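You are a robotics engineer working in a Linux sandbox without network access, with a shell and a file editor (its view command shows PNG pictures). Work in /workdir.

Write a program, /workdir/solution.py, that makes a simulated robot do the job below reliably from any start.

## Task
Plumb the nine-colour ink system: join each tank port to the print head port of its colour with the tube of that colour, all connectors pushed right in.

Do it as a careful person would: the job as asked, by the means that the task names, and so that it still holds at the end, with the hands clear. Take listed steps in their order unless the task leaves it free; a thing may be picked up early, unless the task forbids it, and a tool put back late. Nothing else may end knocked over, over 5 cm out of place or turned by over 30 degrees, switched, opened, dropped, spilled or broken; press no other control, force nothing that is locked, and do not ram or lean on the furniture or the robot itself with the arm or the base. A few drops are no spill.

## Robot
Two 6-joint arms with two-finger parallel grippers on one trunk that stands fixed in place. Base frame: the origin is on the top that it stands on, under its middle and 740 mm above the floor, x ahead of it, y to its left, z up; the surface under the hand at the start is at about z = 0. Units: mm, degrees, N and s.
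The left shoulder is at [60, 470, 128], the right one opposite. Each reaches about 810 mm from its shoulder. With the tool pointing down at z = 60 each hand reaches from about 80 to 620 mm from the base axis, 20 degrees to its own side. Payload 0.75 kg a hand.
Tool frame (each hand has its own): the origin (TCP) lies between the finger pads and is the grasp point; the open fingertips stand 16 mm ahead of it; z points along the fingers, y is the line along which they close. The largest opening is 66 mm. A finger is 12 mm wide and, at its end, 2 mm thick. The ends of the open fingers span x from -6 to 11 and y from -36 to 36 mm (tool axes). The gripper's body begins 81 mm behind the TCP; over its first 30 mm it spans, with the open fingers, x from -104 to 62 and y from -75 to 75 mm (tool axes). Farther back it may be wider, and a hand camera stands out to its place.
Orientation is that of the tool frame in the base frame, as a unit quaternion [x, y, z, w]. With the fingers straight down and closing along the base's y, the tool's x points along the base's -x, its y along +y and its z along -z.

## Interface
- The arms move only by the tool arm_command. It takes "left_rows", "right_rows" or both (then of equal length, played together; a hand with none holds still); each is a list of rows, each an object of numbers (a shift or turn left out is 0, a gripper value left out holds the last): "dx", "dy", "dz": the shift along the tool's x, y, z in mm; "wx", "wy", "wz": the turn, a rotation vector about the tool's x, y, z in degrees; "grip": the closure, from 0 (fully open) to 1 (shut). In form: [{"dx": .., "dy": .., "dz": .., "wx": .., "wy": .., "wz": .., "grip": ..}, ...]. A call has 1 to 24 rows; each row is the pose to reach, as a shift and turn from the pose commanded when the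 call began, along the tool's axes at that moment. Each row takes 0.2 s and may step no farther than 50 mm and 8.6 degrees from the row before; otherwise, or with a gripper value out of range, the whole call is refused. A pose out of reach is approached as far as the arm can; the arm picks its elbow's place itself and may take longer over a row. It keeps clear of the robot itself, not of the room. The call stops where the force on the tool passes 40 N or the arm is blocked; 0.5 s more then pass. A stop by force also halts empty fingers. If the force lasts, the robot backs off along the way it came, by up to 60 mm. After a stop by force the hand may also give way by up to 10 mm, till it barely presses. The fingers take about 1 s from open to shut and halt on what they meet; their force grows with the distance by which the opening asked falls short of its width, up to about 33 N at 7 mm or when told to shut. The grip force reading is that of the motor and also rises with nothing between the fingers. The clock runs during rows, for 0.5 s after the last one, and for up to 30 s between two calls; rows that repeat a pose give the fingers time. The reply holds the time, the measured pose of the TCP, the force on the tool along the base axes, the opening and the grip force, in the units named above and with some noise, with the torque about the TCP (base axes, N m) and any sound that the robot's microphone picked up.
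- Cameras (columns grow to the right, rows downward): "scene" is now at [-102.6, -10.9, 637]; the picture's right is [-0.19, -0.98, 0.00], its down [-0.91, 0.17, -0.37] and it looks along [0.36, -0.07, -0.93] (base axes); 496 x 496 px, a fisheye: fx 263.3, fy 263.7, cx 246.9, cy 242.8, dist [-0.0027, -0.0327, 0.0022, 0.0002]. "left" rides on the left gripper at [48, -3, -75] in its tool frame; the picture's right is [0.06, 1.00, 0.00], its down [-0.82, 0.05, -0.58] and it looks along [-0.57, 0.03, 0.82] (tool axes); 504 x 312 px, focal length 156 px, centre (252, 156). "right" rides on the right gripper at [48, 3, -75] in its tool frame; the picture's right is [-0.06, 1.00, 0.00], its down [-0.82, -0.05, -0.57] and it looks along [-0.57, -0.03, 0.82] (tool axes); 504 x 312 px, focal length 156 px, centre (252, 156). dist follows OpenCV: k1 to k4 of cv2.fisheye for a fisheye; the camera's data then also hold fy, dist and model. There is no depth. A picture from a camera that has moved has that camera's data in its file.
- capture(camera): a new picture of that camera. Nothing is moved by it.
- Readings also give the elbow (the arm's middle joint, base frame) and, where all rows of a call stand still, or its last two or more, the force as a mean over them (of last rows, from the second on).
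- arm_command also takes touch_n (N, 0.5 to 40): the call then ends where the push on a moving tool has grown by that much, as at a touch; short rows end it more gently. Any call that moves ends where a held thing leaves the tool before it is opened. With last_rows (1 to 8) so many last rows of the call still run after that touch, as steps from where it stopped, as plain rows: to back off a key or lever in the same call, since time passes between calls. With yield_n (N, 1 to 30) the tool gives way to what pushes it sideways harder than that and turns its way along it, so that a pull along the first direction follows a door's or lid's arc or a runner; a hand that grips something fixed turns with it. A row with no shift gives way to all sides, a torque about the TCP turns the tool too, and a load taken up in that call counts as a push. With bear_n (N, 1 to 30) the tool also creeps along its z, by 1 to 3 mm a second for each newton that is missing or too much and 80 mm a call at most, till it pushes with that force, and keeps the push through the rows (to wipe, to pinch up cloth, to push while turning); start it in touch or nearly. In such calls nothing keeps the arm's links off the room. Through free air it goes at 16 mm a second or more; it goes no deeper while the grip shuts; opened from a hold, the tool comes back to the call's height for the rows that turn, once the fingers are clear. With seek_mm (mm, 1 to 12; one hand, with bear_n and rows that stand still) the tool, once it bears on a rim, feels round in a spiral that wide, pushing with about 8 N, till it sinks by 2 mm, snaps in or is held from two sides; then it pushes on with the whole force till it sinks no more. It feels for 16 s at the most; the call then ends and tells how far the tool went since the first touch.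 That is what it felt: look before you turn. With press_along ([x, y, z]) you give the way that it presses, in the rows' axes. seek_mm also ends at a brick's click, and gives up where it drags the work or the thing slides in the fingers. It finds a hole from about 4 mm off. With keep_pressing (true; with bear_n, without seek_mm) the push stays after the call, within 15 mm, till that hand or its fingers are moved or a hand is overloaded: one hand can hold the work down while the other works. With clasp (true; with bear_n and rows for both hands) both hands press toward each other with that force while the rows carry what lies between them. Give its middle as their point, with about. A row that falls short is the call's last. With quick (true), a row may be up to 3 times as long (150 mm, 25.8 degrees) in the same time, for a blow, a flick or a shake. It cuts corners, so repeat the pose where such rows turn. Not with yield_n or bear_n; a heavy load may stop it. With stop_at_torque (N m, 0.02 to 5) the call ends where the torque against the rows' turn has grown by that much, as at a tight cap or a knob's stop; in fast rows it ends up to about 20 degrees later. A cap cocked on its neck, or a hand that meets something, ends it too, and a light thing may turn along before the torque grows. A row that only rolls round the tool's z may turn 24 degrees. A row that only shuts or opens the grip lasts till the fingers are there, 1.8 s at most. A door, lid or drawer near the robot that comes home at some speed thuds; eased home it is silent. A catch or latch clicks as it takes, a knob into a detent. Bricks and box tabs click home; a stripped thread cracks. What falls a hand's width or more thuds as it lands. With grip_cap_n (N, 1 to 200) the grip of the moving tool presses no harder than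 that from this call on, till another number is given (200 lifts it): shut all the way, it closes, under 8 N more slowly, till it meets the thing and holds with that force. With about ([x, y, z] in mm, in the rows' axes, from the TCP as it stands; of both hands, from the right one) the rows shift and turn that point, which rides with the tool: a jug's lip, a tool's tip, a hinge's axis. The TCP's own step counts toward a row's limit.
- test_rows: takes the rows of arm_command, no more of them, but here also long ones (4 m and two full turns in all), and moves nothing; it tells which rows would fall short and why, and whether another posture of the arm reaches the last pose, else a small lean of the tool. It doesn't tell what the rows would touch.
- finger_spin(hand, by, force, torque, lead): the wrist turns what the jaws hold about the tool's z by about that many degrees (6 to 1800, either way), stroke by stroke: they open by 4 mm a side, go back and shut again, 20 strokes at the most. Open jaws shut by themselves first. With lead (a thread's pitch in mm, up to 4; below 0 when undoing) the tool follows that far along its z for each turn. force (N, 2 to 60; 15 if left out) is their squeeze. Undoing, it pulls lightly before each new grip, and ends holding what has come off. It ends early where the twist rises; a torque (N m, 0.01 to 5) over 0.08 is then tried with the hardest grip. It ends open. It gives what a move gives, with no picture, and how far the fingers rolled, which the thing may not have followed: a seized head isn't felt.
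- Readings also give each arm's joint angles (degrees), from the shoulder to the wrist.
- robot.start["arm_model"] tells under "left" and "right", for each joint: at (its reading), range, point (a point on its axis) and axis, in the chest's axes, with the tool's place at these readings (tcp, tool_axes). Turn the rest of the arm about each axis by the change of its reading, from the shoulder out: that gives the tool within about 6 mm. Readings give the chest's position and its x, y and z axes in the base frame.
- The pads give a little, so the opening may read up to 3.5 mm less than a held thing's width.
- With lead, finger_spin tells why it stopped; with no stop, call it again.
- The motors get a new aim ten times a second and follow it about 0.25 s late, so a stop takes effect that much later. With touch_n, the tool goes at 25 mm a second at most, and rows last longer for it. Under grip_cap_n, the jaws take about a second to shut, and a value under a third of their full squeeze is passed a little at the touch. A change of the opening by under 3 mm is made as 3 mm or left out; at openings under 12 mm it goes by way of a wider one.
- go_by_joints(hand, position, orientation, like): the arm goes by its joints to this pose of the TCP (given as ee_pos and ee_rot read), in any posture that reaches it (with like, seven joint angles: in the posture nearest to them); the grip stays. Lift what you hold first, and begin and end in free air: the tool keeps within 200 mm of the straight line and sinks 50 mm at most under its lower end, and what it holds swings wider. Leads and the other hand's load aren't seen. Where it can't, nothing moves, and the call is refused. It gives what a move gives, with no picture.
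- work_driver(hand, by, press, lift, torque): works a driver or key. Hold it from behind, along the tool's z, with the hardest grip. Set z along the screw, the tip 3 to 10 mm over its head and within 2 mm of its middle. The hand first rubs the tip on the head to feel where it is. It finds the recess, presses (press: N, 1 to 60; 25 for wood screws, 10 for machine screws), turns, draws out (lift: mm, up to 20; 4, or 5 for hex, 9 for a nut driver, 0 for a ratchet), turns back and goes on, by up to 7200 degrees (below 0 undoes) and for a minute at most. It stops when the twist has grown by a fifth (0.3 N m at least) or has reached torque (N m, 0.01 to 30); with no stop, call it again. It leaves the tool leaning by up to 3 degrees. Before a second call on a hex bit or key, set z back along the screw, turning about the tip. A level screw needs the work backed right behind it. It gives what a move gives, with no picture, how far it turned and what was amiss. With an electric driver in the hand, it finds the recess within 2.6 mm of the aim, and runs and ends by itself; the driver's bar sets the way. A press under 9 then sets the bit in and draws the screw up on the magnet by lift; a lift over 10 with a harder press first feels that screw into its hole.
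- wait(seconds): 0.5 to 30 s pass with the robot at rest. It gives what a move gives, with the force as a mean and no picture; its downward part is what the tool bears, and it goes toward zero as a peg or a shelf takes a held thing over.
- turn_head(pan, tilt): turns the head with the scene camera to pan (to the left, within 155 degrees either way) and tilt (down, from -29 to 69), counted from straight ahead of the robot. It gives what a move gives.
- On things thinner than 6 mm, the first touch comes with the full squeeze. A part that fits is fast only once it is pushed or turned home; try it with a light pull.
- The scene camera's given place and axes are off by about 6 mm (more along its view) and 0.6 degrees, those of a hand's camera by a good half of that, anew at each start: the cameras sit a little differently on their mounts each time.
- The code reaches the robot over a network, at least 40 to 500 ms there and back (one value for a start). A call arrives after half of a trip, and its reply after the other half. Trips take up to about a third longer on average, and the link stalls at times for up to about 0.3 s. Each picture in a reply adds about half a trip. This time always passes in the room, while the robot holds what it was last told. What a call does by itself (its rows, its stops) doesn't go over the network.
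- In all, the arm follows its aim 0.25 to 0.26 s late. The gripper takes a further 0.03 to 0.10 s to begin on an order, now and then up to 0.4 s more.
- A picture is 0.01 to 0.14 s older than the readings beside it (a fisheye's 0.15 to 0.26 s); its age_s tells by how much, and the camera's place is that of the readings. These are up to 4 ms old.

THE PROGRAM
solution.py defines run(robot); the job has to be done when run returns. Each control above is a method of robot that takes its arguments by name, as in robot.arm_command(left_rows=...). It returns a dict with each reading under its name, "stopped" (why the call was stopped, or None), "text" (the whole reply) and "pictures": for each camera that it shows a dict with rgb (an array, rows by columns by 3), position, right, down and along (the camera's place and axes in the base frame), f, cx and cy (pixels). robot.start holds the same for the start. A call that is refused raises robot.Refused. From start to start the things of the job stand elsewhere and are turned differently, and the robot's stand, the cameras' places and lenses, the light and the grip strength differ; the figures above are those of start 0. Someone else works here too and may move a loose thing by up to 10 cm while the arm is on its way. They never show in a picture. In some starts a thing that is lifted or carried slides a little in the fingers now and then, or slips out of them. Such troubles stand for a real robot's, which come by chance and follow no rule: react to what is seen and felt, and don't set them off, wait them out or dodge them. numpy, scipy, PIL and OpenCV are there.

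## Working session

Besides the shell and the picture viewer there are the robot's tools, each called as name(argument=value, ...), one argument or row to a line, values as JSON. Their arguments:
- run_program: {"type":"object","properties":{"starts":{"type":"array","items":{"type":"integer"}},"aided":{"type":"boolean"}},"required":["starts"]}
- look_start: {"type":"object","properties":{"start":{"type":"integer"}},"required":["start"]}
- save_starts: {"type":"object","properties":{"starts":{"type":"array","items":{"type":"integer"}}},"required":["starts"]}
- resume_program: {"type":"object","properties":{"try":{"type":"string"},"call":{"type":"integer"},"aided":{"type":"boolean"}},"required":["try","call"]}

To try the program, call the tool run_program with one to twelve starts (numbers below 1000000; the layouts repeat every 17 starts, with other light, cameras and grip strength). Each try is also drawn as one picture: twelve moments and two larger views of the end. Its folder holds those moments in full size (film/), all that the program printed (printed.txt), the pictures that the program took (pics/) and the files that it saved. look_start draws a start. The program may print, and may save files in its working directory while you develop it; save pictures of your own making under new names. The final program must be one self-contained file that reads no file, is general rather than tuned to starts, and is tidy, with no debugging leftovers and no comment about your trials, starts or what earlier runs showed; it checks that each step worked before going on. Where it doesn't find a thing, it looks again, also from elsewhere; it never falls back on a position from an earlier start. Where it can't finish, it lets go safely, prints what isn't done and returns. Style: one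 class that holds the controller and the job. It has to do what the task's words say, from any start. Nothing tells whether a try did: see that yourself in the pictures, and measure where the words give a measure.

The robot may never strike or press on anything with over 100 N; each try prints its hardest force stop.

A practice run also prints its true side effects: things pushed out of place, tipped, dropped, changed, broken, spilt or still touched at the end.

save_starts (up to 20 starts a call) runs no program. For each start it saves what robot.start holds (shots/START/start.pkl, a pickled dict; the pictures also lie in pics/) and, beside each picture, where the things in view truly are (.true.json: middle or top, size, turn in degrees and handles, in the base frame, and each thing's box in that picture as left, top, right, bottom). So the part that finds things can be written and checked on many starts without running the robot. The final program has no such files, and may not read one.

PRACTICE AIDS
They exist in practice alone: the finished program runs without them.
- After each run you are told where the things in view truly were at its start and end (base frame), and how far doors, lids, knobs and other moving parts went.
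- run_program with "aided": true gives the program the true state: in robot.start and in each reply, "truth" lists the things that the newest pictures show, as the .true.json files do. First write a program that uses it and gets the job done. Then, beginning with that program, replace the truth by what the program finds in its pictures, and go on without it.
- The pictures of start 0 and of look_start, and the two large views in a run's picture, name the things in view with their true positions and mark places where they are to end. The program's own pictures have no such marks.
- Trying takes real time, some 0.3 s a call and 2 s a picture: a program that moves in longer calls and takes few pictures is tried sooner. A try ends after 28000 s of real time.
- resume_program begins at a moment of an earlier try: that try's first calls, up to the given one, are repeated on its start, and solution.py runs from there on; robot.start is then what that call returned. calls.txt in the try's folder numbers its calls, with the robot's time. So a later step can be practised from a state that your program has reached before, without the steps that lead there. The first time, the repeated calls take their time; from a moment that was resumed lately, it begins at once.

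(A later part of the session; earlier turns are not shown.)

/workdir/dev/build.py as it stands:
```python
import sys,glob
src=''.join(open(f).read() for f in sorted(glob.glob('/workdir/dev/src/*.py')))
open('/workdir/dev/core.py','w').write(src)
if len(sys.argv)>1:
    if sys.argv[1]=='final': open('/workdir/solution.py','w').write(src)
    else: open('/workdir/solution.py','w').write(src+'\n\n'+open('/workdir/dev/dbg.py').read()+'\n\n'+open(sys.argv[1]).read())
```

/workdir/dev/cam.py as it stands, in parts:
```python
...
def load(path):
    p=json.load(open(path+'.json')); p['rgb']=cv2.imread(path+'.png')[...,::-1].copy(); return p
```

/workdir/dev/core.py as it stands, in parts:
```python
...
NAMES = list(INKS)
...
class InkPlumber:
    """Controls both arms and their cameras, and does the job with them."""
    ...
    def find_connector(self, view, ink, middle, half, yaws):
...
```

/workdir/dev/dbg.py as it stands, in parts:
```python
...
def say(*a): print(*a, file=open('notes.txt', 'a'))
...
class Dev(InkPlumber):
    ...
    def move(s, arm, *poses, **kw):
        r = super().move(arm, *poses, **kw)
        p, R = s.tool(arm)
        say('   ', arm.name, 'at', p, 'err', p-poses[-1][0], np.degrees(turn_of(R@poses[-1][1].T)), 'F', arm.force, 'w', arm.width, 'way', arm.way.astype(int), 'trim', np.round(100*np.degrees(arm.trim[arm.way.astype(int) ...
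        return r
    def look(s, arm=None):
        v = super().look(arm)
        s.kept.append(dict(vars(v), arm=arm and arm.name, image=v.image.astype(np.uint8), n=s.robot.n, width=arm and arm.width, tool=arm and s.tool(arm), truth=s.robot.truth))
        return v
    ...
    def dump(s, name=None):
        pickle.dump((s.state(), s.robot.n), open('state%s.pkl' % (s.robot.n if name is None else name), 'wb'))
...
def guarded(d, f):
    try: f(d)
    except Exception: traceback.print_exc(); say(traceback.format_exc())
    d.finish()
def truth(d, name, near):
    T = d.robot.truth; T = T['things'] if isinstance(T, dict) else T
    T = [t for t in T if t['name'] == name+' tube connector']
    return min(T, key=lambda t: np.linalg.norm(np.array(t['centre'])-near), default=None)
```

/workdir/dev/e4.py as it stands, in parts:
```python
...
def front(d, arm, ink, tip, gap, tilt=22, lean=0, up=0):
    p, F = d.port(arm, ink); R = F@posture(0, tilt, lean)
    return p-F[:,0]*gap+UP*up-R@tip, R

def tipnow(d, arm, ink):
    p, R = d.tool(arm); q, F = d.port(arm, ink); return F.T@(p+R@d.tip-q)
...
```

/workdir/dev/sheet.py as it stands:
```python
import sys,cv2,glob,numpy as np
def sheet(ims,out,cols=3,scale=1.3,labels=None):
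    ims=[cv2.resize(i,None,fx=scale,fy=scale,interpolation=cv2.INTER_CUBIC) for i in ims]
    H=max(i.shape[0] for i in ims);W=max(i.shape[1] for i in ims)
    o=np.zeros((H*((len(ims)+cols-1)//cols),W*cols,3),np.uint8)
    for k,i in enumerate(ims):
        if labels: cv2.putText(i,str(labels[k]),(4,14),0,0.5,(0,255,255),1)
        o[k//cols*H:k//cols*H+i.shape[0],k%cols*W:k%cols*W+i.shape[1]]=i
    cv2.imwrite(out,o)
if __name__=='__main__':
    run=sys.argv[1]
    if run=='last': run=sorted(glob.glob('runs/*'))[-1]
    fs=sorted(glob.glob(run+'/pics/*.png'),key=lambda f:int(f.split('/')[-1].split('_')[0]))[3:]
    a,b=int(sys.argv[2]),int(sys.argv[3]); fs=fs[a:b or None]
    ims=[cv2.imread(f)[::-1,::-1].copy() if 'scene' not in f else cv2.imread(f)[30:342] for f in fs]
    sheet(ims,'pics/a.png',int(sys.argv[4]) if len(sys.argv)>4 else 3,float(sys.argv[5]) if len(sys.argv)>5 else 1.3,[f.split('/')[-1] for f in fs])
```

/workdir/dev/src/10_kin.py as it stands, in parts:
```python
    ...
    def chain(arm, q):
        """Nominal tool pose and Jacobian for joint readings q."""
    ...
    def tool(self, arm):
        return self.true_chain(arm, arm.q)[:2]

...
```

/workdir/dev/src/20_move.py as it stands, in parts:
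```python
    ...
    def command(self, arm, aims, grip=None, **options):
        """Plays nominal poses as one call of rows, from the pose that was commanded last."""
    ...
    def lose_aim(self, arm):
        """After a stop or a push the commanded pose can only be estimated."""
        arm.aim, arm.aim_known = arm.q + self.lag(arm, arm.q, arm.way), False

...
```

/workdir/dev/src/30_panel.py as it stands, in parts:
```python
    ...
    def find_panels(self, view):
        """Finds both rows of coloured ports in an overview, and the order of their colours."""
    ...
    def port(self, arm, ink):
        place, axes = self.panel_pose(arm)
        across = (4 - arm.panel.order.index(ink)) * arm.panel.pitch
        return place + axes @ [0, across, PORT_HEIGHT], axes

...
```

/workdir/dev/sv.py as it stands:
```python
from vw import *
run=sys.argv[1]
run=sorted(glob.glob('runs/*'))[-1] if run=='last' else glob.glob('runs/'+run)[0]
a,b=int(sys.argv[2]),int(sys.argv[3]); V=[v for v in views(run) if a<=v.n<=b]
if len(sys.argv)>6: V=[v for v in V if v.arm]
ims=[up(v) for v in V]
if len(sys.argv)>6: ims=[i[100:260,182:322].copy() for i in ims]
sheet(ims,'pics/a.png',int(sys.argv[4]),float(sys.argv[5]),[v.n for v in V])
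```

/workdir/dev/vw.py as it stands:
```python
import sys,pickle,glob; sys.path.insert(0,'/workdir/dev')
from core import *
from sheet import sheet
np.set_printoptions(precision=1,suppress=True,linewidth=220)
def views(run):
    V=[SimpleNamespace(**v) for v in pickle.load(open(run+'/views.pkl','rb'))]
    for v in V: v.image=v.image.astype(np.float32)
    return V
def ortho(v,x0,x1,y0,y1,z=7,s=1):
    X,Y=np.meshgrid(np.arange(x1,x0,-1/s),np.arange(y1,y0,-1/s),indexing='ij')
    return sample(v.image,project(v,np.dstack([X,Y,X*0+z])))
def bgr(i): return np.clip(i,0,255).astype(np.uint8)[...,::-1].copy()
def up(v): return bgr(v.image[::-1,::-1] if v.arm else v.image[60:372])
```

View /workdir/pics/a.png

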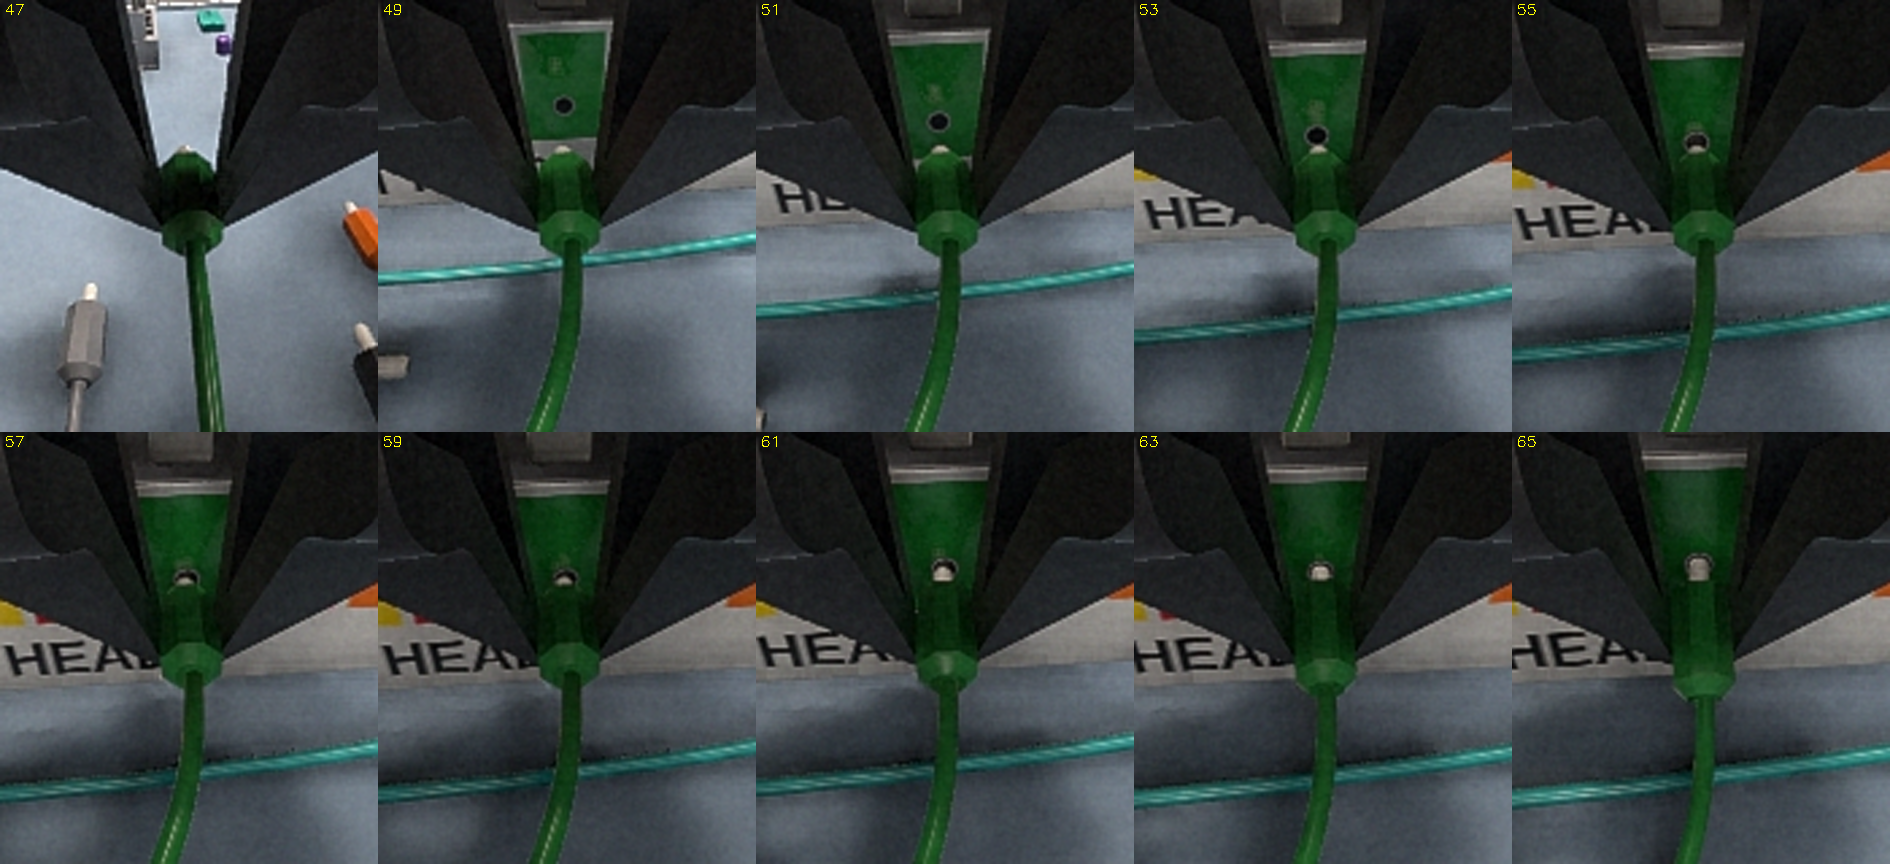

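```bash
cd /workdir; python3 - <<'E'
s=open('dev/e4.py').read()
open('dev/dbg.py','a').write(s[:s.index('def job')])
E
cat > dev/e5.py <<'E'
def job(d):
    arm = d.right; ink = 8
    for up in (2, 3.5, -1.5):
      for g in (6, 2, -2, -5, -8):
        d.move(arm, front(d, arm, ink, d.tip, g, up=up), free=g > 0); say(g, tipnow(d, arm, ink), truth(d, NAMES[ink], d.tool(arm)[0])['centre'])
      d.look(arm); d.dump()
      if tipnow(d, arm, ink)[0] > 4: break
      d.move(arm, front(d, arm, ink, d.tip, 20, up=up)); d.move(arm, front(d, arm, ink, d.tip, 13, up=up))
    for g in (-11, -14, -17):
        d.move(arm, front(d, arm, ink, d.tip, g, up=up), free=g > 0); d.look(arm); say(g, tipnow(d, arm, ink), truth(d, NAMES[ink], d.tool(arm)[0])['centre'])
def run(robot): guarded(Dev(robot,'012_start0/state51.pkl'), job)
E
python3 dev/build.py dev/e5.py; cat > dev/n.sh <<'E'
r=$(ls -d /workdir/runs/* | tail -1); [ -n "$2" ] && r=$(ls -d /workdir/runs/$2)
grep -v -E "capture|real [0-9.]+ $" $r/notes.txt | sed 's/ way.*//' | cut -c1-260 | tail -${1:-60}
E
```

```text
(no output)
```

resume_program(
  try="012_start0",
  call=51,
  aided=true,
)

```text
start 0: the program ran to its end; ended at 97 s after 12 calls; force stops 0; side effects: tb green b is still touched; picture: runs/013_start0/film.png
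truly, at the start (base frame, mm): yellow ink tube middle [183.0, 65.0, 3.0]; yellow tube connector middle [150.0, 356.0, 6.0], turned 6.0 degrees; yellow tube connector middle [215.0, -226.0, 6.0], turned 6.0 degrees; blue ink tube middle [237.0, 171.0, 3.0]; blue tube connector middle [241.0, 464.0, 6.0], turned -1.0 degrees; blue tube connector middle [233.0, -122.0, 6.0], turned -1.0 degrees; orange ink tube middle [278.0, 75.0, 3.0]; orange tube connector middle [276.0, 368.0, 6.0], turned 0.0 degrees; orange tube connector middle [279.0, -218.0, 6.0], turned 0.0 degrees; black ink tube middle [310.0, 134.0, 3.0]; black tube connector middle [366.0, 418.0, 6.0], turned -22.0 degrees; black tube connector middle [300.0, -158.0, 6.0], turned 0.0 degrees; pink ink tube middle [306.0, 186.0, 3.0]; pink tube connector middle [283.0, 478.0, 6.0], turned 5.0 degrees; pink tube connector middle [318.0, -107.0, 6.0], turned 2.0 degrees; green ink tube middle [357.0, 117.0, 3.0]
truly, at the end (base frame, mm): yellow ink tube middle [183.0, 65.0, 3.0]; yellow tube connector middle [150.0, 356.0, 6.0], turned 6.0 degrees; blue ink tube middle [237.0, 171.0, 3.0]; blue tube connector middle [241.0, 464.0, 6.0], turned -1.0 degrees; blue tube connector middle [233.0, -122.0, 6.0], turned -1.0 degrees; orange ink tube middle [278.0, 75.0, 3.0]; orange tube connector middle [276.0, 368.0, 6.0], turned 0.0 degrees; black ink tube middle [310.0, 134.0, 3.0]; black tube connector middle [366.0, 418.0, 6.0], turned -22.0 degrees; black tube connector middle [300.0, -158.0, 6.0], turned 0.0 degrees; pink ink tube middle [306.0, 186.0, 3.0]; pink tube connector middle [283.0, 478.0, 6.0], turned 5.0 degrees; pink tube connector middle [318.0, -107.0, 6.0], turned 2.0 degrees; green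 ink tube middle [371.0, 84.0, 9.0]; green tube connector middle [372.0, 370.0, 7.0], turned -8.0 degrees; green tube connector middle [488.0, -140.0, 40.0], turned 88.0 degrees
```

```bash
cd /workdir; sh dev/n.sh; python3 dev/sv.py last 46 125 6 2.3 z
```

```text
    right at [ 470.7 -141.7   52.1] err [-0.1 -0.1  0. ] [-0.1 -0.1 -0. ] F [-6.1 -6.5 -1.5] w 11.9
6 [-6.  -0.1  2.1] [372.0, 373.0, 7.0]
    right at [ 475.1 -142.    51.8] err [ 0.3 -0.5 -0.3] [-0.   0.1  0.1] F [-6.8 -5.3 -0.3] w 11.9
2 [-1.7 -0.5  1.7] [372.0, 372.0, 7.0]
    right at [ 478.1 -141.6   51.7] err [-0.7 -0.  -0.4] [ 0.1 -0.   0.1] F [-7.  -5.9 -0.7] w 11.9
-2 [1.3 0.  1.6] [372.0, 372.0, 7.0]
    right at [ 479.7 -141.6   51.4] err [-2.1 -0.1 -0.7] [ 0.   0.4 -0.1] F [-10.4  -8.6   0.2] w 11.9
-5 [ 2.8 -0.2  1.1] [372.0, 371.0, 7.0]
    right at [ 480.9 -141.4   51.2] err [-3.9  0.2 -0.9] [ 0.   0.5 -0.1] F [-14.1  -9.4   0.5] w 11.9
-8 [4.  0.1 0.8] [372.0, 371.0, 7.0]
    right at [ 483.3 -141.6   51.2] err [-4.5 -0.1 -0.9] [-0.1  0.6 -0.2] F [-15.8 -11.8   2.2] w 11.9
-11 [ 6.5 -0.2  0.9] [372.0, 371.0, 7.0]
    right at [ 484.4 -141.4   51.1] err [-6.4  0.2 -1. ] [-0.2  1.  -0.4] F [-19.2 -13.7   3.6] w 11.9
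-14 [7.8 0.  0.7] [372.0, 371.0, 7.0]
#62 arm_command {'right_rows': 3} t 96.1 real 1.8 heard: snap
    right at [ 488.7 -141.2   51.2] err [-5.1  0.3 -0.9] [-0.2  1.  -0.3] F [-14.3 -10.5   3.6] w 11.9
-17 [11.8  0.   0.7] [372.0, 370.0, 7.0]
```

View /workdir/pics/a.png

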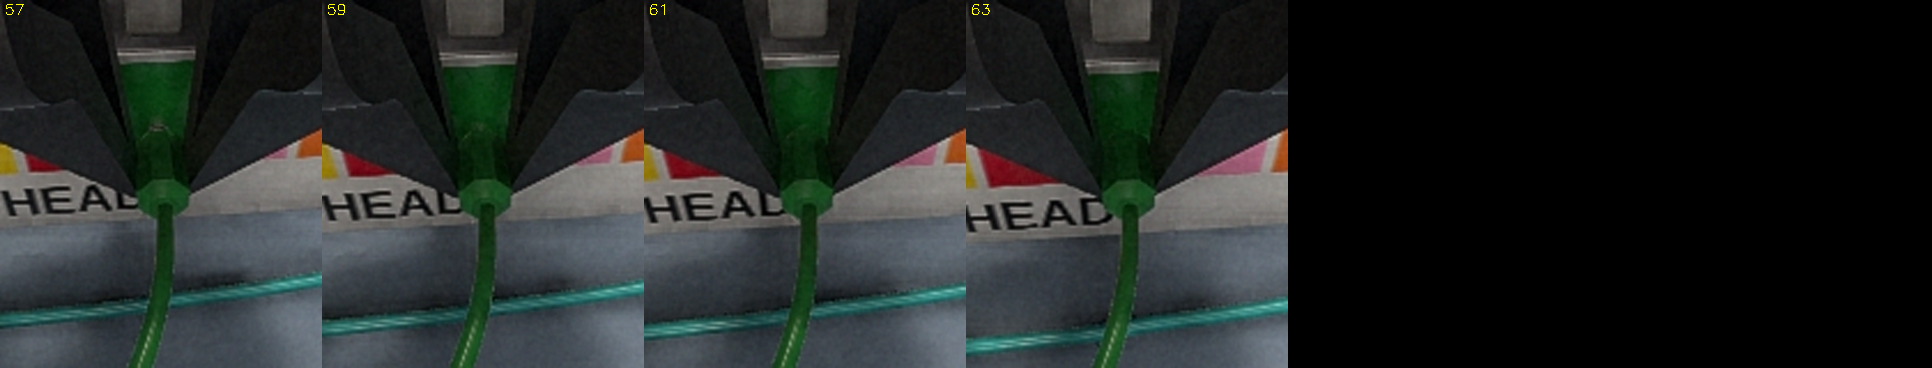

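```bash
cd /workdir; cat > dev/e5.py <<'E'
def at(d, arm, ink, g, dy, dz):
    p, R = front(d, arm, ink, d.tip, g, up=1+dz); return p+[0, dy, 0], R
def job(d):
    arm = d.right; ink = 8
    for dy, dz in ((0,-1.5),(1.5,0),(0,1.5),(-2,-2),(3,1)):
        d.move(arm, at(d, arm, ink, 7, dy, dz)); d.move(arm, at(d, arm, ink, 1, dy, dz)); say('TRY', dy, dz, tipnow(d, arm, ink))
        p, R, _ = d.chain(arm, arm.aim); ax = d.tool(arm)[1].T@d.port(arm, ink)[1][:, 0]
        r = d.command(arm, [(p, R)]*2, bear_n=8, seek_mm=4, press_along=ax.tolist()); say('after', tipnow(d, arm, ink), arm.force)
        d.look(arm); say(truth(d, NAMES[ink], d.tool(arm)[0]))
        d.lose_aim(arm)
        if 'snap' in r['text'].split('heard')[-1] and 'heard' in r['text']: break
        d.move(arm, at(d, arm, ink, 20, dy, dz)); d.move(arm, at(d, arm, ink, 13, dy, dz)); d.look(arm)
def run(robot): guarded(Dev(robot,'012_start0/state51.pkl'), job)
E
python3 dev/build.py dev/e5.py
```

```text
(no output)
```

resume_program(
  try="012_start0",
  call=51,
  aided=true,
)

```text
start 0: the program ran to its end; ended at 206 s after 35 calls; force stops 0; side effects: tb green b is still touched; picture: runs/014_start0/film.png
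truly, at the start (base frame, mm): yellow ink tube middle [183.0, 65.0, 3.0]; yellow tube connector middle [150.0, 356.0, 6.0], turned 6.0 degrees; yellow tube connector middle [215.0, -226.0, 6.0], turned 6.0 degrees; blue ink tube middle [237.0, 171.0, 3.0]; blue tube connector middle [241.0, 464.0, 6.0], turned -1.0 degrees; blue tube connector middle [233.0, -122.0, 6.0], turned -1.0 degrees; orange ink tube middle [278.0, 75.0, 3.0]; orange tube connector middle [276.0, 368.0, 6.0], turned 0.0 degrees; orange tube connector middle [279.0, -218.0, 6.0], turned 0.0 degrees; black ink tube middle [310.0, 134.0, 3.0]; black tube connector middle [366.0, 418.0, 6.0], turned -22.0 degrees; black tube connector middle [300.0, -158.0, 6.0], turned 0.0 degrees; pink ink tube middle [306.0, 186.0, 3.0]; pink tube connector middle [283.0, 478.0, 6.0], turned 5.0 degrees; pink tube connector middle [318.0, -107.0, 6.0], turned 2.0 degrees; green ink tube middle [357.0, 117.0, 3.0]
truly, at the end (base frame, mm): blue ink tube middle [237.0, 171.0, 3.0]; blue tube connector middle [241.0, 464.0, 6.0], turned -1.0 degrees; orange ink tube middle [278.0, 75.0, 3.0]; orange tube connector middle [276.0, 368.0, 6.0], turned 0.0 degrees; black ink tube middle [310.0, 134.0, 3.0]; black tube connector middle [366.0, 418.0, 6.0], turned -22.0 degrees; pink ink tube middle [306.0, 186.0, 3.0]; pink tube connector middle [283.0, 478.0, 6.0], turned 5.0 degrees; green ink tube middle [362.0, 87.0, 4.0]; green tube connector middle [365.0, 373.0, 7.0], turned -8.0 degrees; green tube connector middle [456.0, -137.0, 46.0], turned 156.0 degrees; grey ink tube middle [388.0, 108.0, 3.0]; grey tube connector middle [390.0, 401.0, 6.0], turned 0.0 degrees; red ink tube middle [437.0, 212.0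, 3.0]; red tube connector middle [444.0, 505.0, 6.0], turned -2.0 degrees; red tube connector middle [429.0, -81.0, 6.0], turned -2.0 degrees
```

```bash
cd /workdir; sh dev/n.sh | cut -c1-400; grep seek runs/014*/notes.txt | cut -c150-; python3 dev/sv.py last 46 125 6 2.3 z
```

```text
    right at [ 469.9 -141.4   50. ] err [0.1 0.1 0.4] [-0.1 -0.1 -0. ] F [-6.  -5.9 -1.2] w 11.9
    right at [ 475.4 -141.8   49. ] err [-0.3 -0.3 -0.6] [-0.1 -0.1  0.1] F [-5.5 -5.7 -1.4] w 11.9
TRY 0 -1.5 [-1.3 -0.2 -1. ]
#54 arm_command {'right_rows': 2, 'bear_n': 8, 'seek_mm': 4, 'press_along': [-0.9262278956814662, -0.0015101575831963346, 0.37696101215584205]} t 103.9 real 20.7 the right tool went since the first touch: [1.6, -0.4, -1.8]
after [ 2.3  2.9 -5.7] [-19.3  -2.9  -2.7]
{'name': 'green tube connector', 'centre': [477.0, -138.0, 36.0], 'size': [14.0, 14.0, 36.0], 'yaw': 113.0, 'tilt': 100, 'foot_top_z': [24.0, 48.0]}
    right at [ 471.  -153.3   55.8] err [ 14.2 -11.8   6.1] [-0.9 -2.1 -0.8] F [ 7.4  6.6 -1.6] w 11.9
    right at [ 463.9 -140.6   52. ] err [0.1 1.  2.4] [ 0.5 -0.1 -0.3] F [-6.5 -6.  -1.6] w 11.9
    right at [ 469.4 -140.8   50.5] err [-0.4 -0.8 -0.6] [ 0. -0.  0.] F [-6.6 -7.  -0.7] w 11.9
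    right at [ 476.8 -139.9   50.6] err [ 1.   0.1 -0.5] [-0.1 -0.  -0. ] F [-6.6 -6.8 -0.7] w 11.9
TRY 1.5 0 [0.  1.6 0.5]
#61 arm_command {'right_rows': 2, 'bear_n': 8, 'seek_mm': 4, 'press_along': [-0.9270446540829049, 0.0005919825015172439, 0.3749504752537664]} t 127.8 real 23.8 the right tool went since the first touch: [5.6, -2.5, -2.8]
after [ 7.4  2.2 -4.4] [-24.6  -3.1  -2.8]
{'name': 'green tube connector', 'centre': [479.0, -139.0, 40.0], 'size': [14.0, 14.0, 36.0], 'yaw': 144.0, 'tilt': 123, 'foot_top_z': [22.0, 57.0]}
    right at [ 479.8 -158.5   62.9] err [ 23.  -18.4  11.8] [ 0.  -2.5 -2.3] F [ 8.   6.4 -1.6] w 11.9
    right at [ 464.  -139.5   51.9] err [0.2 0.6 0.8] [-0.  -0.1  0.3] F [-3.2 -2.   0.8] w 11.9
    right at [ 469.2 -140.9   52.7] err [-0.6  0.7  0.1] [ 0.3  0.1 -0.2] F [-6.3 -6.2  0.1] w 11.9
    right at [ 475.6 -142.1   52.9] err [-0.2 -0.5  0.3] [-0.1  0.1 -0. ] F [-5.  -4.7  0.7] w 11.9
TRY 0 1.5 [-1.2 -0.5  2.8]
#68 arm_command {'right_rows': 2, 'bear_n': 8, 'seek_mm': 4, 'press_along': [-0.9277418200537951, 0.0006748268932839902, 0.3732219981886596]} t 151.6 real 23.7 the right tool went since the first touch: [5.6, -0.9, 0.0] | stopped in row 2 (right hand): it sank
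after [13.2  0.6 -0.1] [0.9 1.6 0.6]
{'name': 'green tube connector', 'centre': [483.0, -139.0, 45.0], 'size': [14.0, 14.0, 36.0], 'yaw': 154.0, 'tilt': 143, 'foot_top_z': [25.0, 64.0]}
    right at [ 456.2 -142.1   58.3] err [-0.6 -0.5  5.7] [ 0.5 -0.4 -0.2] F [ 7.3  7.5 -1.1] w 11.6
    right at [ 463.6 -140.8   52.7] err [-0.2  0.8  0.1] [-0.1  0.1  0.3] F [-6.4 -6.9 -0.3] w 11.6
    right at [ 469.2 -142.5   48.6] err [-0.6  1.  -0.5] [ 0.1 -0.1  0.1] F [-3.5 -3.6  1.1] w 11.6
    right at [ 477.  -143.8   49.3] err [ 1.3 -0.3  0.1] [ 0.2 -0.3  0.2] F [-6.6 -5.9 -0.3] w 11.6
TRY -2 -2 [ 0.3 -2.2 -0.7]
#75 arm_command {'right_rows': 2, 'bear_n': 8, 'seek_mm': 4, 'press_along': [-0.9254156732466668, -0.0026360428663331752, 0.37894443258533983]} t 176.7 real 23.2 the right tool went since the first touch: [3.7, 0.4, 5.1]
after [17.2 -0.2  1.3] [-11.8   7.2   5.6]
{'name': 'green tube connector', 'centre': [486.0, -140.0, 47.0], 'size': [14.0, 14.0, 36.0], 'yaw': 156.0, 'tilt': 154, 'foot_top_z': [26.0, 67.0]}
    right at [ 474.8 -161.3   59.2] err [ 18.  -17.8  10.1] [ 0.3 -2.5 -0.7] F [ 8.1  5.9 -1.3] w 11.9
    right at [ 465.9 -144.7   50.2] err [ 2.1 -1.1  1.1] [ 0.1 -0.1  0. ] F [-6.7 -6.   0.4] w 11.9
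    right at [ 469.4 -138.4   51.8] err [-0.4  0.1 -0.3] [ 0.  -0.1  0. ] F [-6.1 -7.3 -0.3] w 11.9
    right at [ 475.7 -139.    51.9] err [-0.1 -0.4 -0.3] [-0.1  0.3 -0.5] F [-6.  -7.1  0.5] w 11.9
TRY 3 1 [-1.2  2.3  1.6]
#82 arm_command {'right_rows': 2, 'bear_n': 8, 'seek_mm': 4, 'press_along': [-0.9292059773000814, 0.008957801030338698, 0.3694536636041151]} t 201.9 real 26.6 the right tool went since the first touch: [0.1, -2.4, 5.4]
after [17.   1.4  5.3] [-16.6   8.4   9.3]
{'name': 'green tube connector', 'centre': [486.0, -139.0, 51.0], 'size': [14.0, 14.0, 36.0], 'yaw': 156.0, 'tilt': 154, 'foot_top_z': [30.0, 71.0]}
    right at [ 475.8 -163.9   53.5] err [ 19.  -25.3   1.4] [-1.4 -1.5 -1.6] F [ 7.3  6.4 -1.7] w 11.9
    right at [ 465.  -138.9   52.1] err [ 1.2 -0.3 -0. ] [-0.1 -0.2  0.1] F [-6.2 -6.8 -0.1] w 11.9
.9 real 20.7 the right tool went since the first touch: [1.6, -0.4, -1.8]
 real 23.8 the right tool went since the first touch: [5.6, -2.5, -2.8]
 real 23.7 the right tool went since the first touch: [5.6, -0.9, 0.0] | stopped in row 2 (right hand): it sank and bears again, or is held from two sides; the commanded pose is now the measured one
.7 real 23.2 the right tool went since the first touch: [3.7, 0.4, 5.1]
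real 26.6 the right tool went since the first touch: [0.1, -2.4, 5.4]
```

View /workdir/pics/a.png

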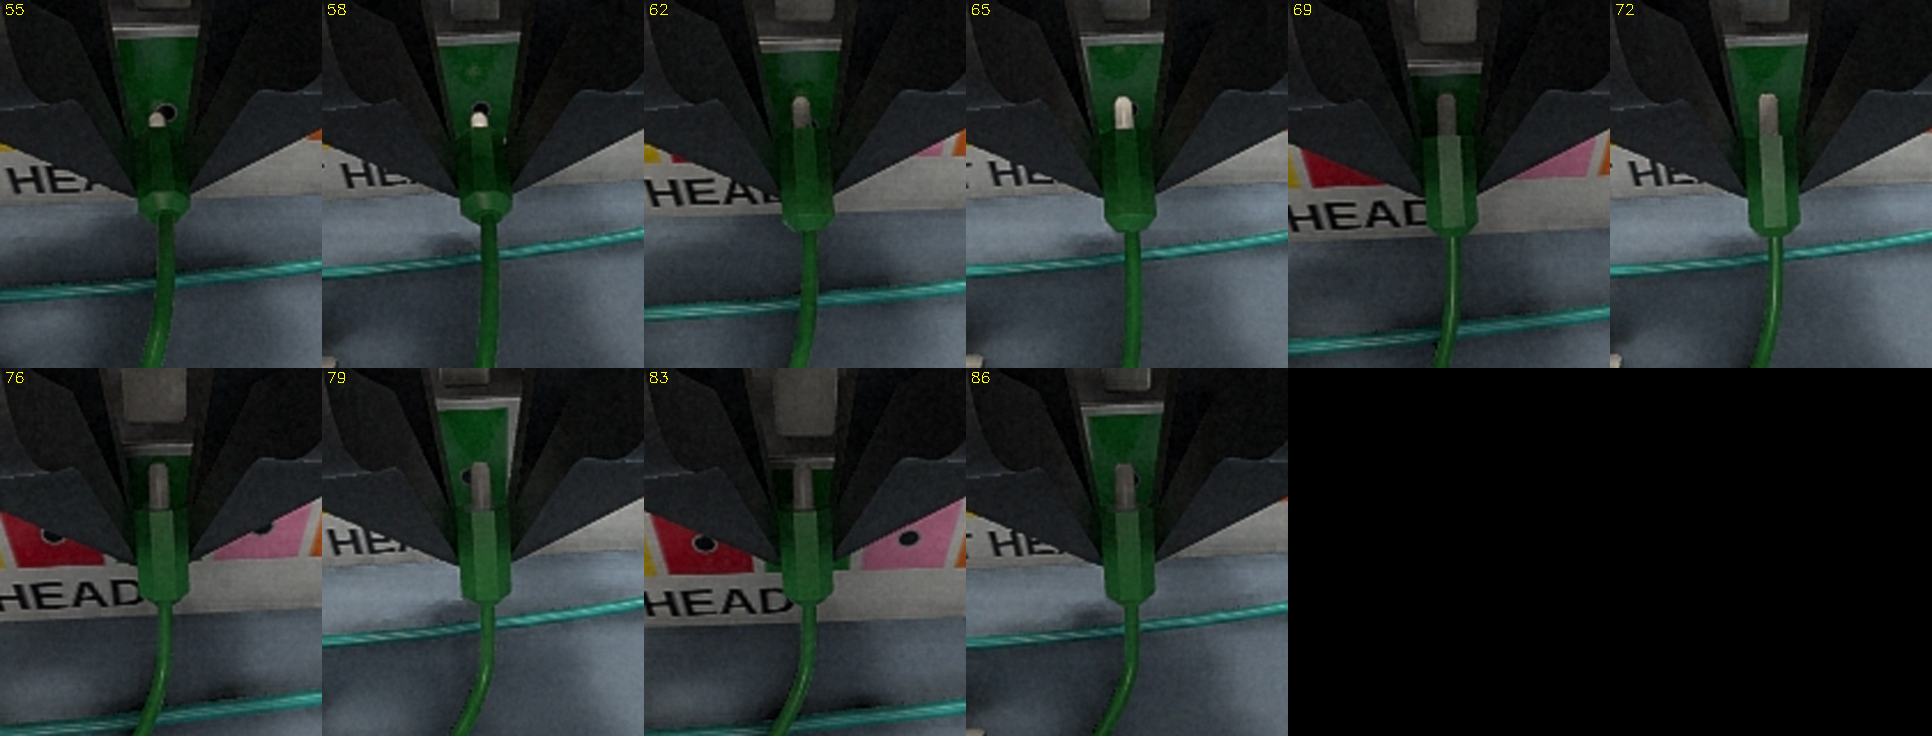

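```bash
cd /workdir; cat > dev/t6.py <<'E'
from vw import *
V={v.n:v for v in views('runs/010_start0')}; W={v.n:v for v in views('runs/014_start0')}
ims=[up(V[111])[232:312,95:215],up(V[100])[215:312,310:430],up(V[100])[150:230,310:430],up(V[125])[232:312,70:190],up(W[72])[135:215,192:312],up(W[58])[135:215,192:312]]
sheet([i.copy() for i in ims],'pics/a.png',3,5.2)
E
python3 dev/t6.py
```

```text
(no output)
```

View /workdir/pics/a.png

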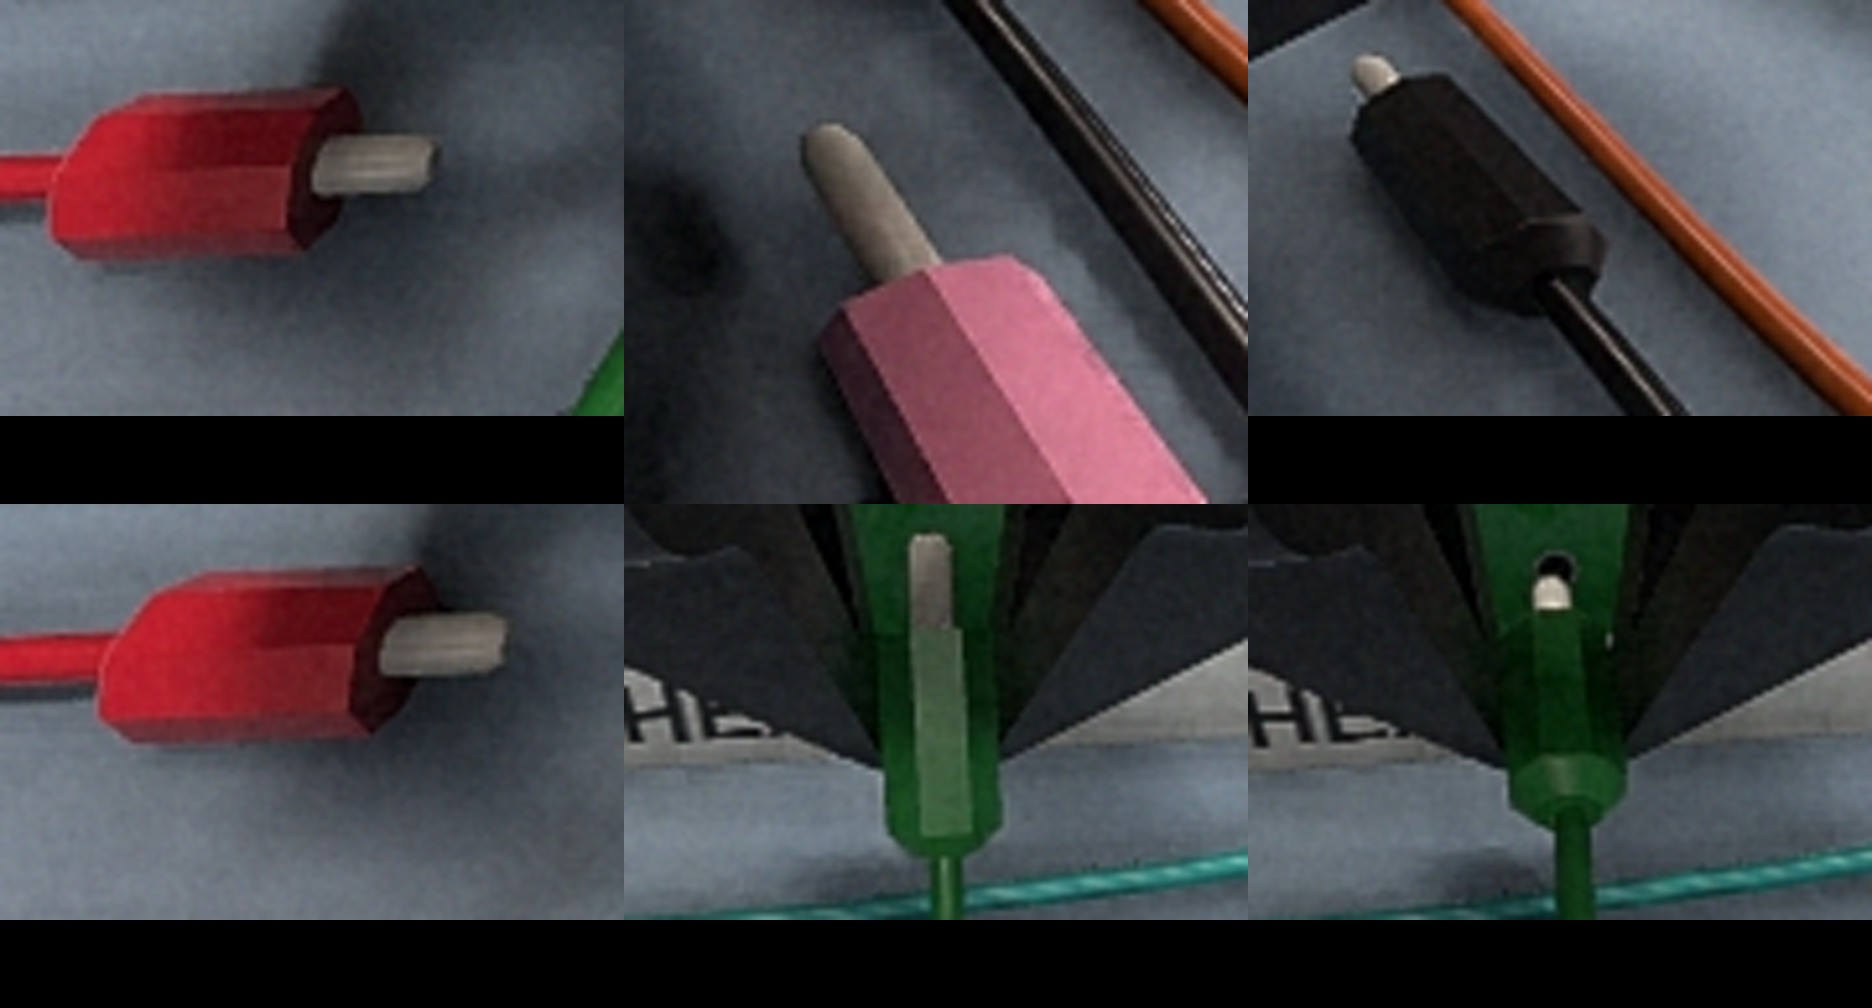

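```bash
cd /workdir; cat > dev/t6.py <<'E'
from vw import *
V={v.n:v for v in views('runs/010_start0')}; ims=[]
for n,(x,y) in ((111,(435,-82)),(125,(435,-82)),(91,(324,-110)),(93,(324,-110))):
  for z in (4.5,10.9):
    o=bgr(ortho(V[n],x-14,x+14,y-26,y+26,z,16)**.7*5.5)
    for k in range(0,53,2): cv2.line(o,(k*16,0),(k*16,10 if k%10 else 30),(0,255,255))
    for k in range(0,29,2): cv2.line(o,(0,k*16),(10 if k%10 else 30,k*16),(0,255,255))
    ims.append(o)
sheet(ims[:4]+ims[4:6],'pics/a.png',2,1)
E
python3 dev/t6.py
```

```text
(no output)
```

View /workdir/pics/a.png

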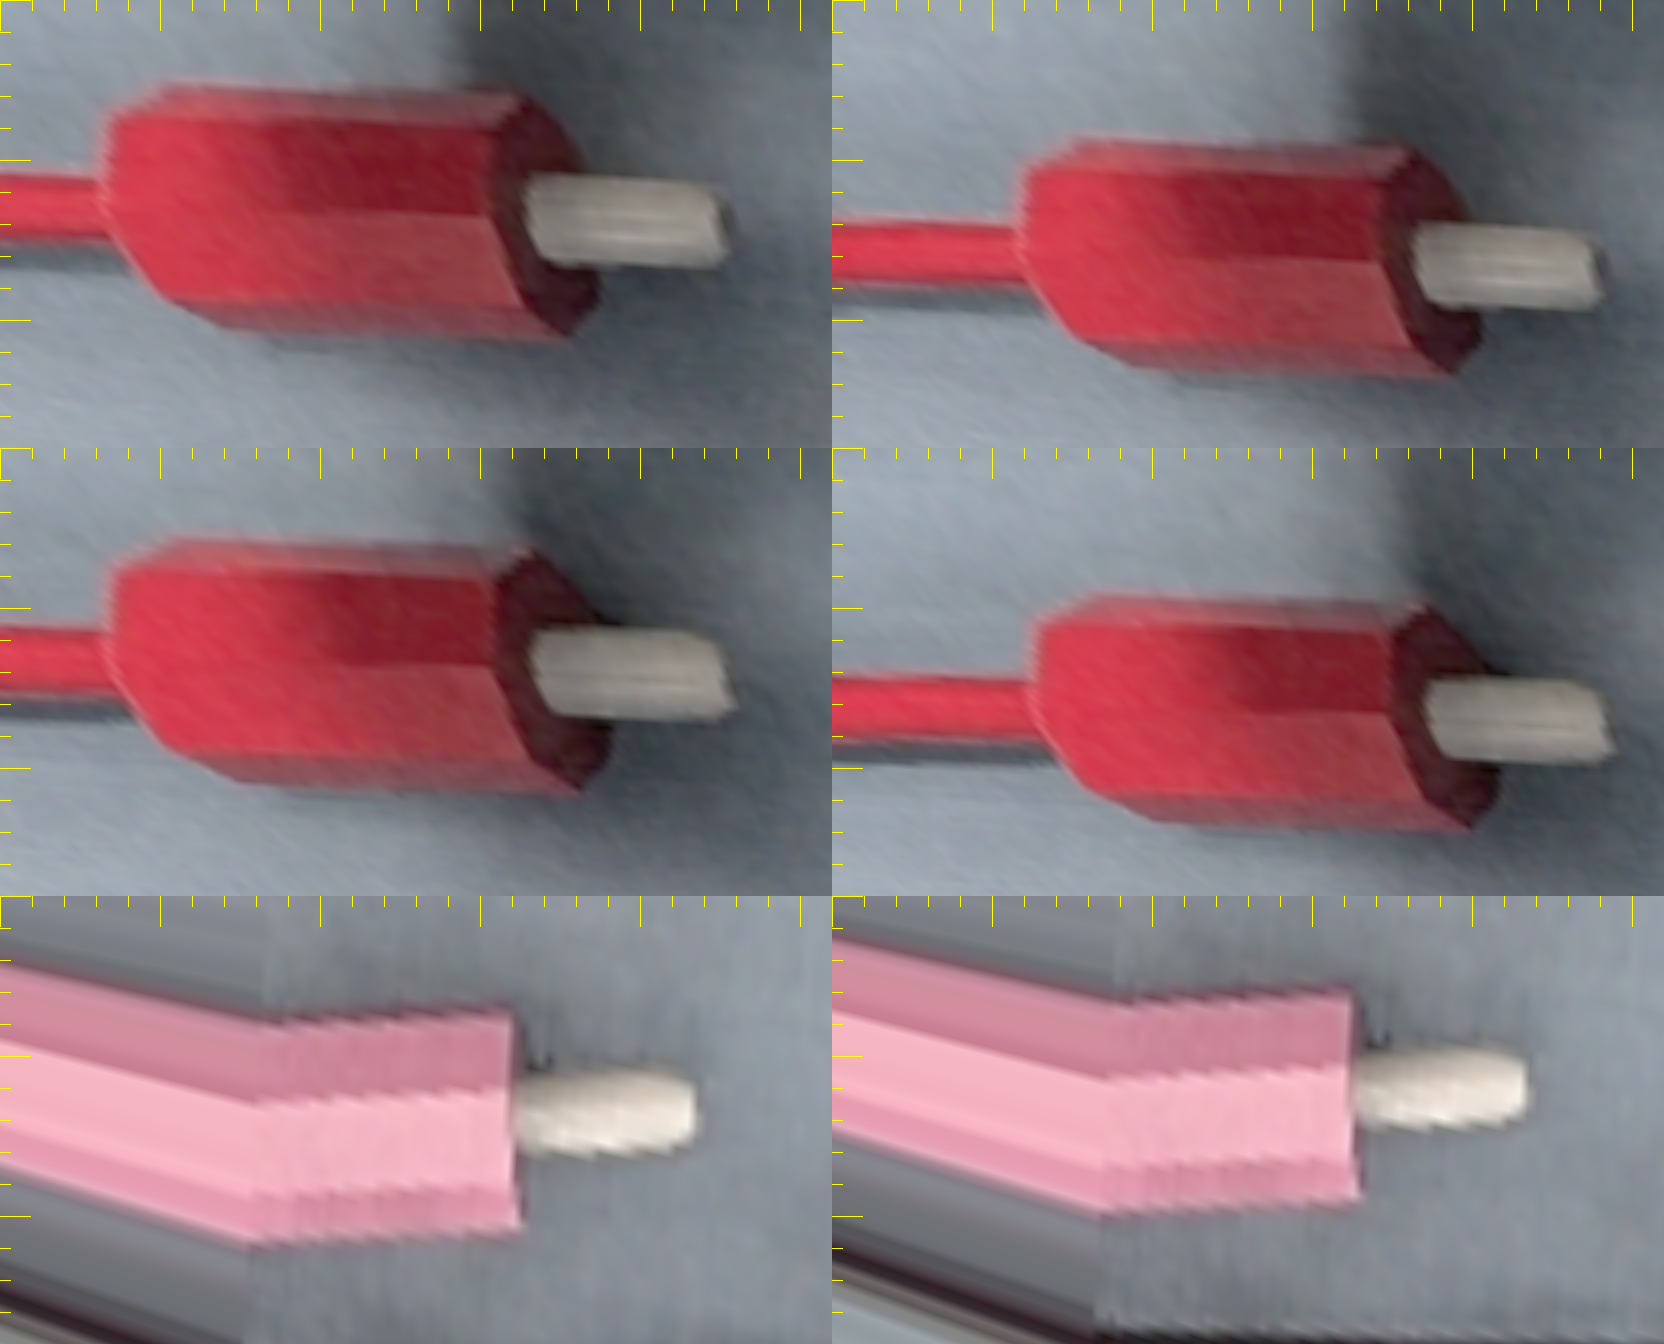

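```bash
cd /workdir; cat > dev/t7.py <<'E'
from vw import *
ims=[]
for i in range(17):
    st=pickle.load(open(f'shots/{i}/start.pkl','rb'))
    class R:
        start=st
        def capture(s,camera): return st
    d=InkPlumber(R()); v=d.look(); P=d.find_panels(v)
    o=bgr(ortho(v,60,560,-340,600,6,.5)); ims.append(o)
    r=[d.find_connector(v,k,np.array([420,y]),(P[0].guess[0]-428,150),[s*90+a for a in(-20,0,20)]) for y,s in((400,1),(-150,-1)) for k in (3,4)]
    print(i,P[0].guess,P[1].guess,[(int(P[j//2].guess[0]-a[1]),int(a[2])) for j,a in enumerate(r)])
sheet(ims,'pics/a.png',4,1,list(range(17)))
E
python3 dev/t7.py
```

```text
0 [516. 304.   0.] [514. -82.   0.] [(54, 363), (53, 520), (32, -240), (67, -82)]
1 [516. 306.   0.] [508. -80.   0.] [(40, 389), (76, 440), (61, -212), (78, -163)]
2 [522. 316.   0.] [518. -70.   0.] [(76, 468), (86, 530), (42, -133), (90, -74)]
3 [502. 296.   0.] [502. -82.   0.] [(36, 453), (94, 464), (40, -138), (81, -127)]
4 [508. 298.   0.] [506. -78.   0.] [(53, 376), (94, 457), (42, -212), (72, -133)]
5 [496. 300.   0.] [496. -78.   0.] [(34, 477), (96, 429), (37, -116), (83, -164)]
6 [500. 310.   0.] [494. -68.   0.] [(28, 378), (75, 444), (29, -213), (75, -149)]
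7 [488. 350.   0.] [488. -22.   0.] [(45, 461), (76, 481), (30, -120), (73, -102)]
8 [498. 304.   0.] [494. -72.   0.] [(46, 411), (30, 462), (46, -176), (31, -125)]
9 [508. 306.   0.] [508. -82.   0.] [(47, 402), (63, 477), (87, -198), (70, -127)]
10 [506. 298.   0.] [504. -82.   0.] [(51, 506), (113, 431), (37, -87), (81, -162)]
11 [516. 308.   0.] [508. -74.   0.] [(52, 429), (66, 504), (53, -169), (71, -98)]
12 [500. 296.   0.] [496. -80.   0.] [(52, 423), (104, 451), (42, -168), (81, -133)]
13 [492. 302.   0.] [482. -78.   0.] [(57, 370), (107, 455), (29, -224), (80, -143)]
14 [498. 300.   0.] [494. -76.   0.] [(30, 422), (76, 466), (38, -169), (71, -126)]
15 [488. 300.   0.] [488. -72.   0.] [(44, 419), (61, 478), (43, -161), (72, -104)]
16 [466. 296.   0.] [464. -66.   2.] [(50, 404), (32, 499), (39, -162), (25, -68)]
```

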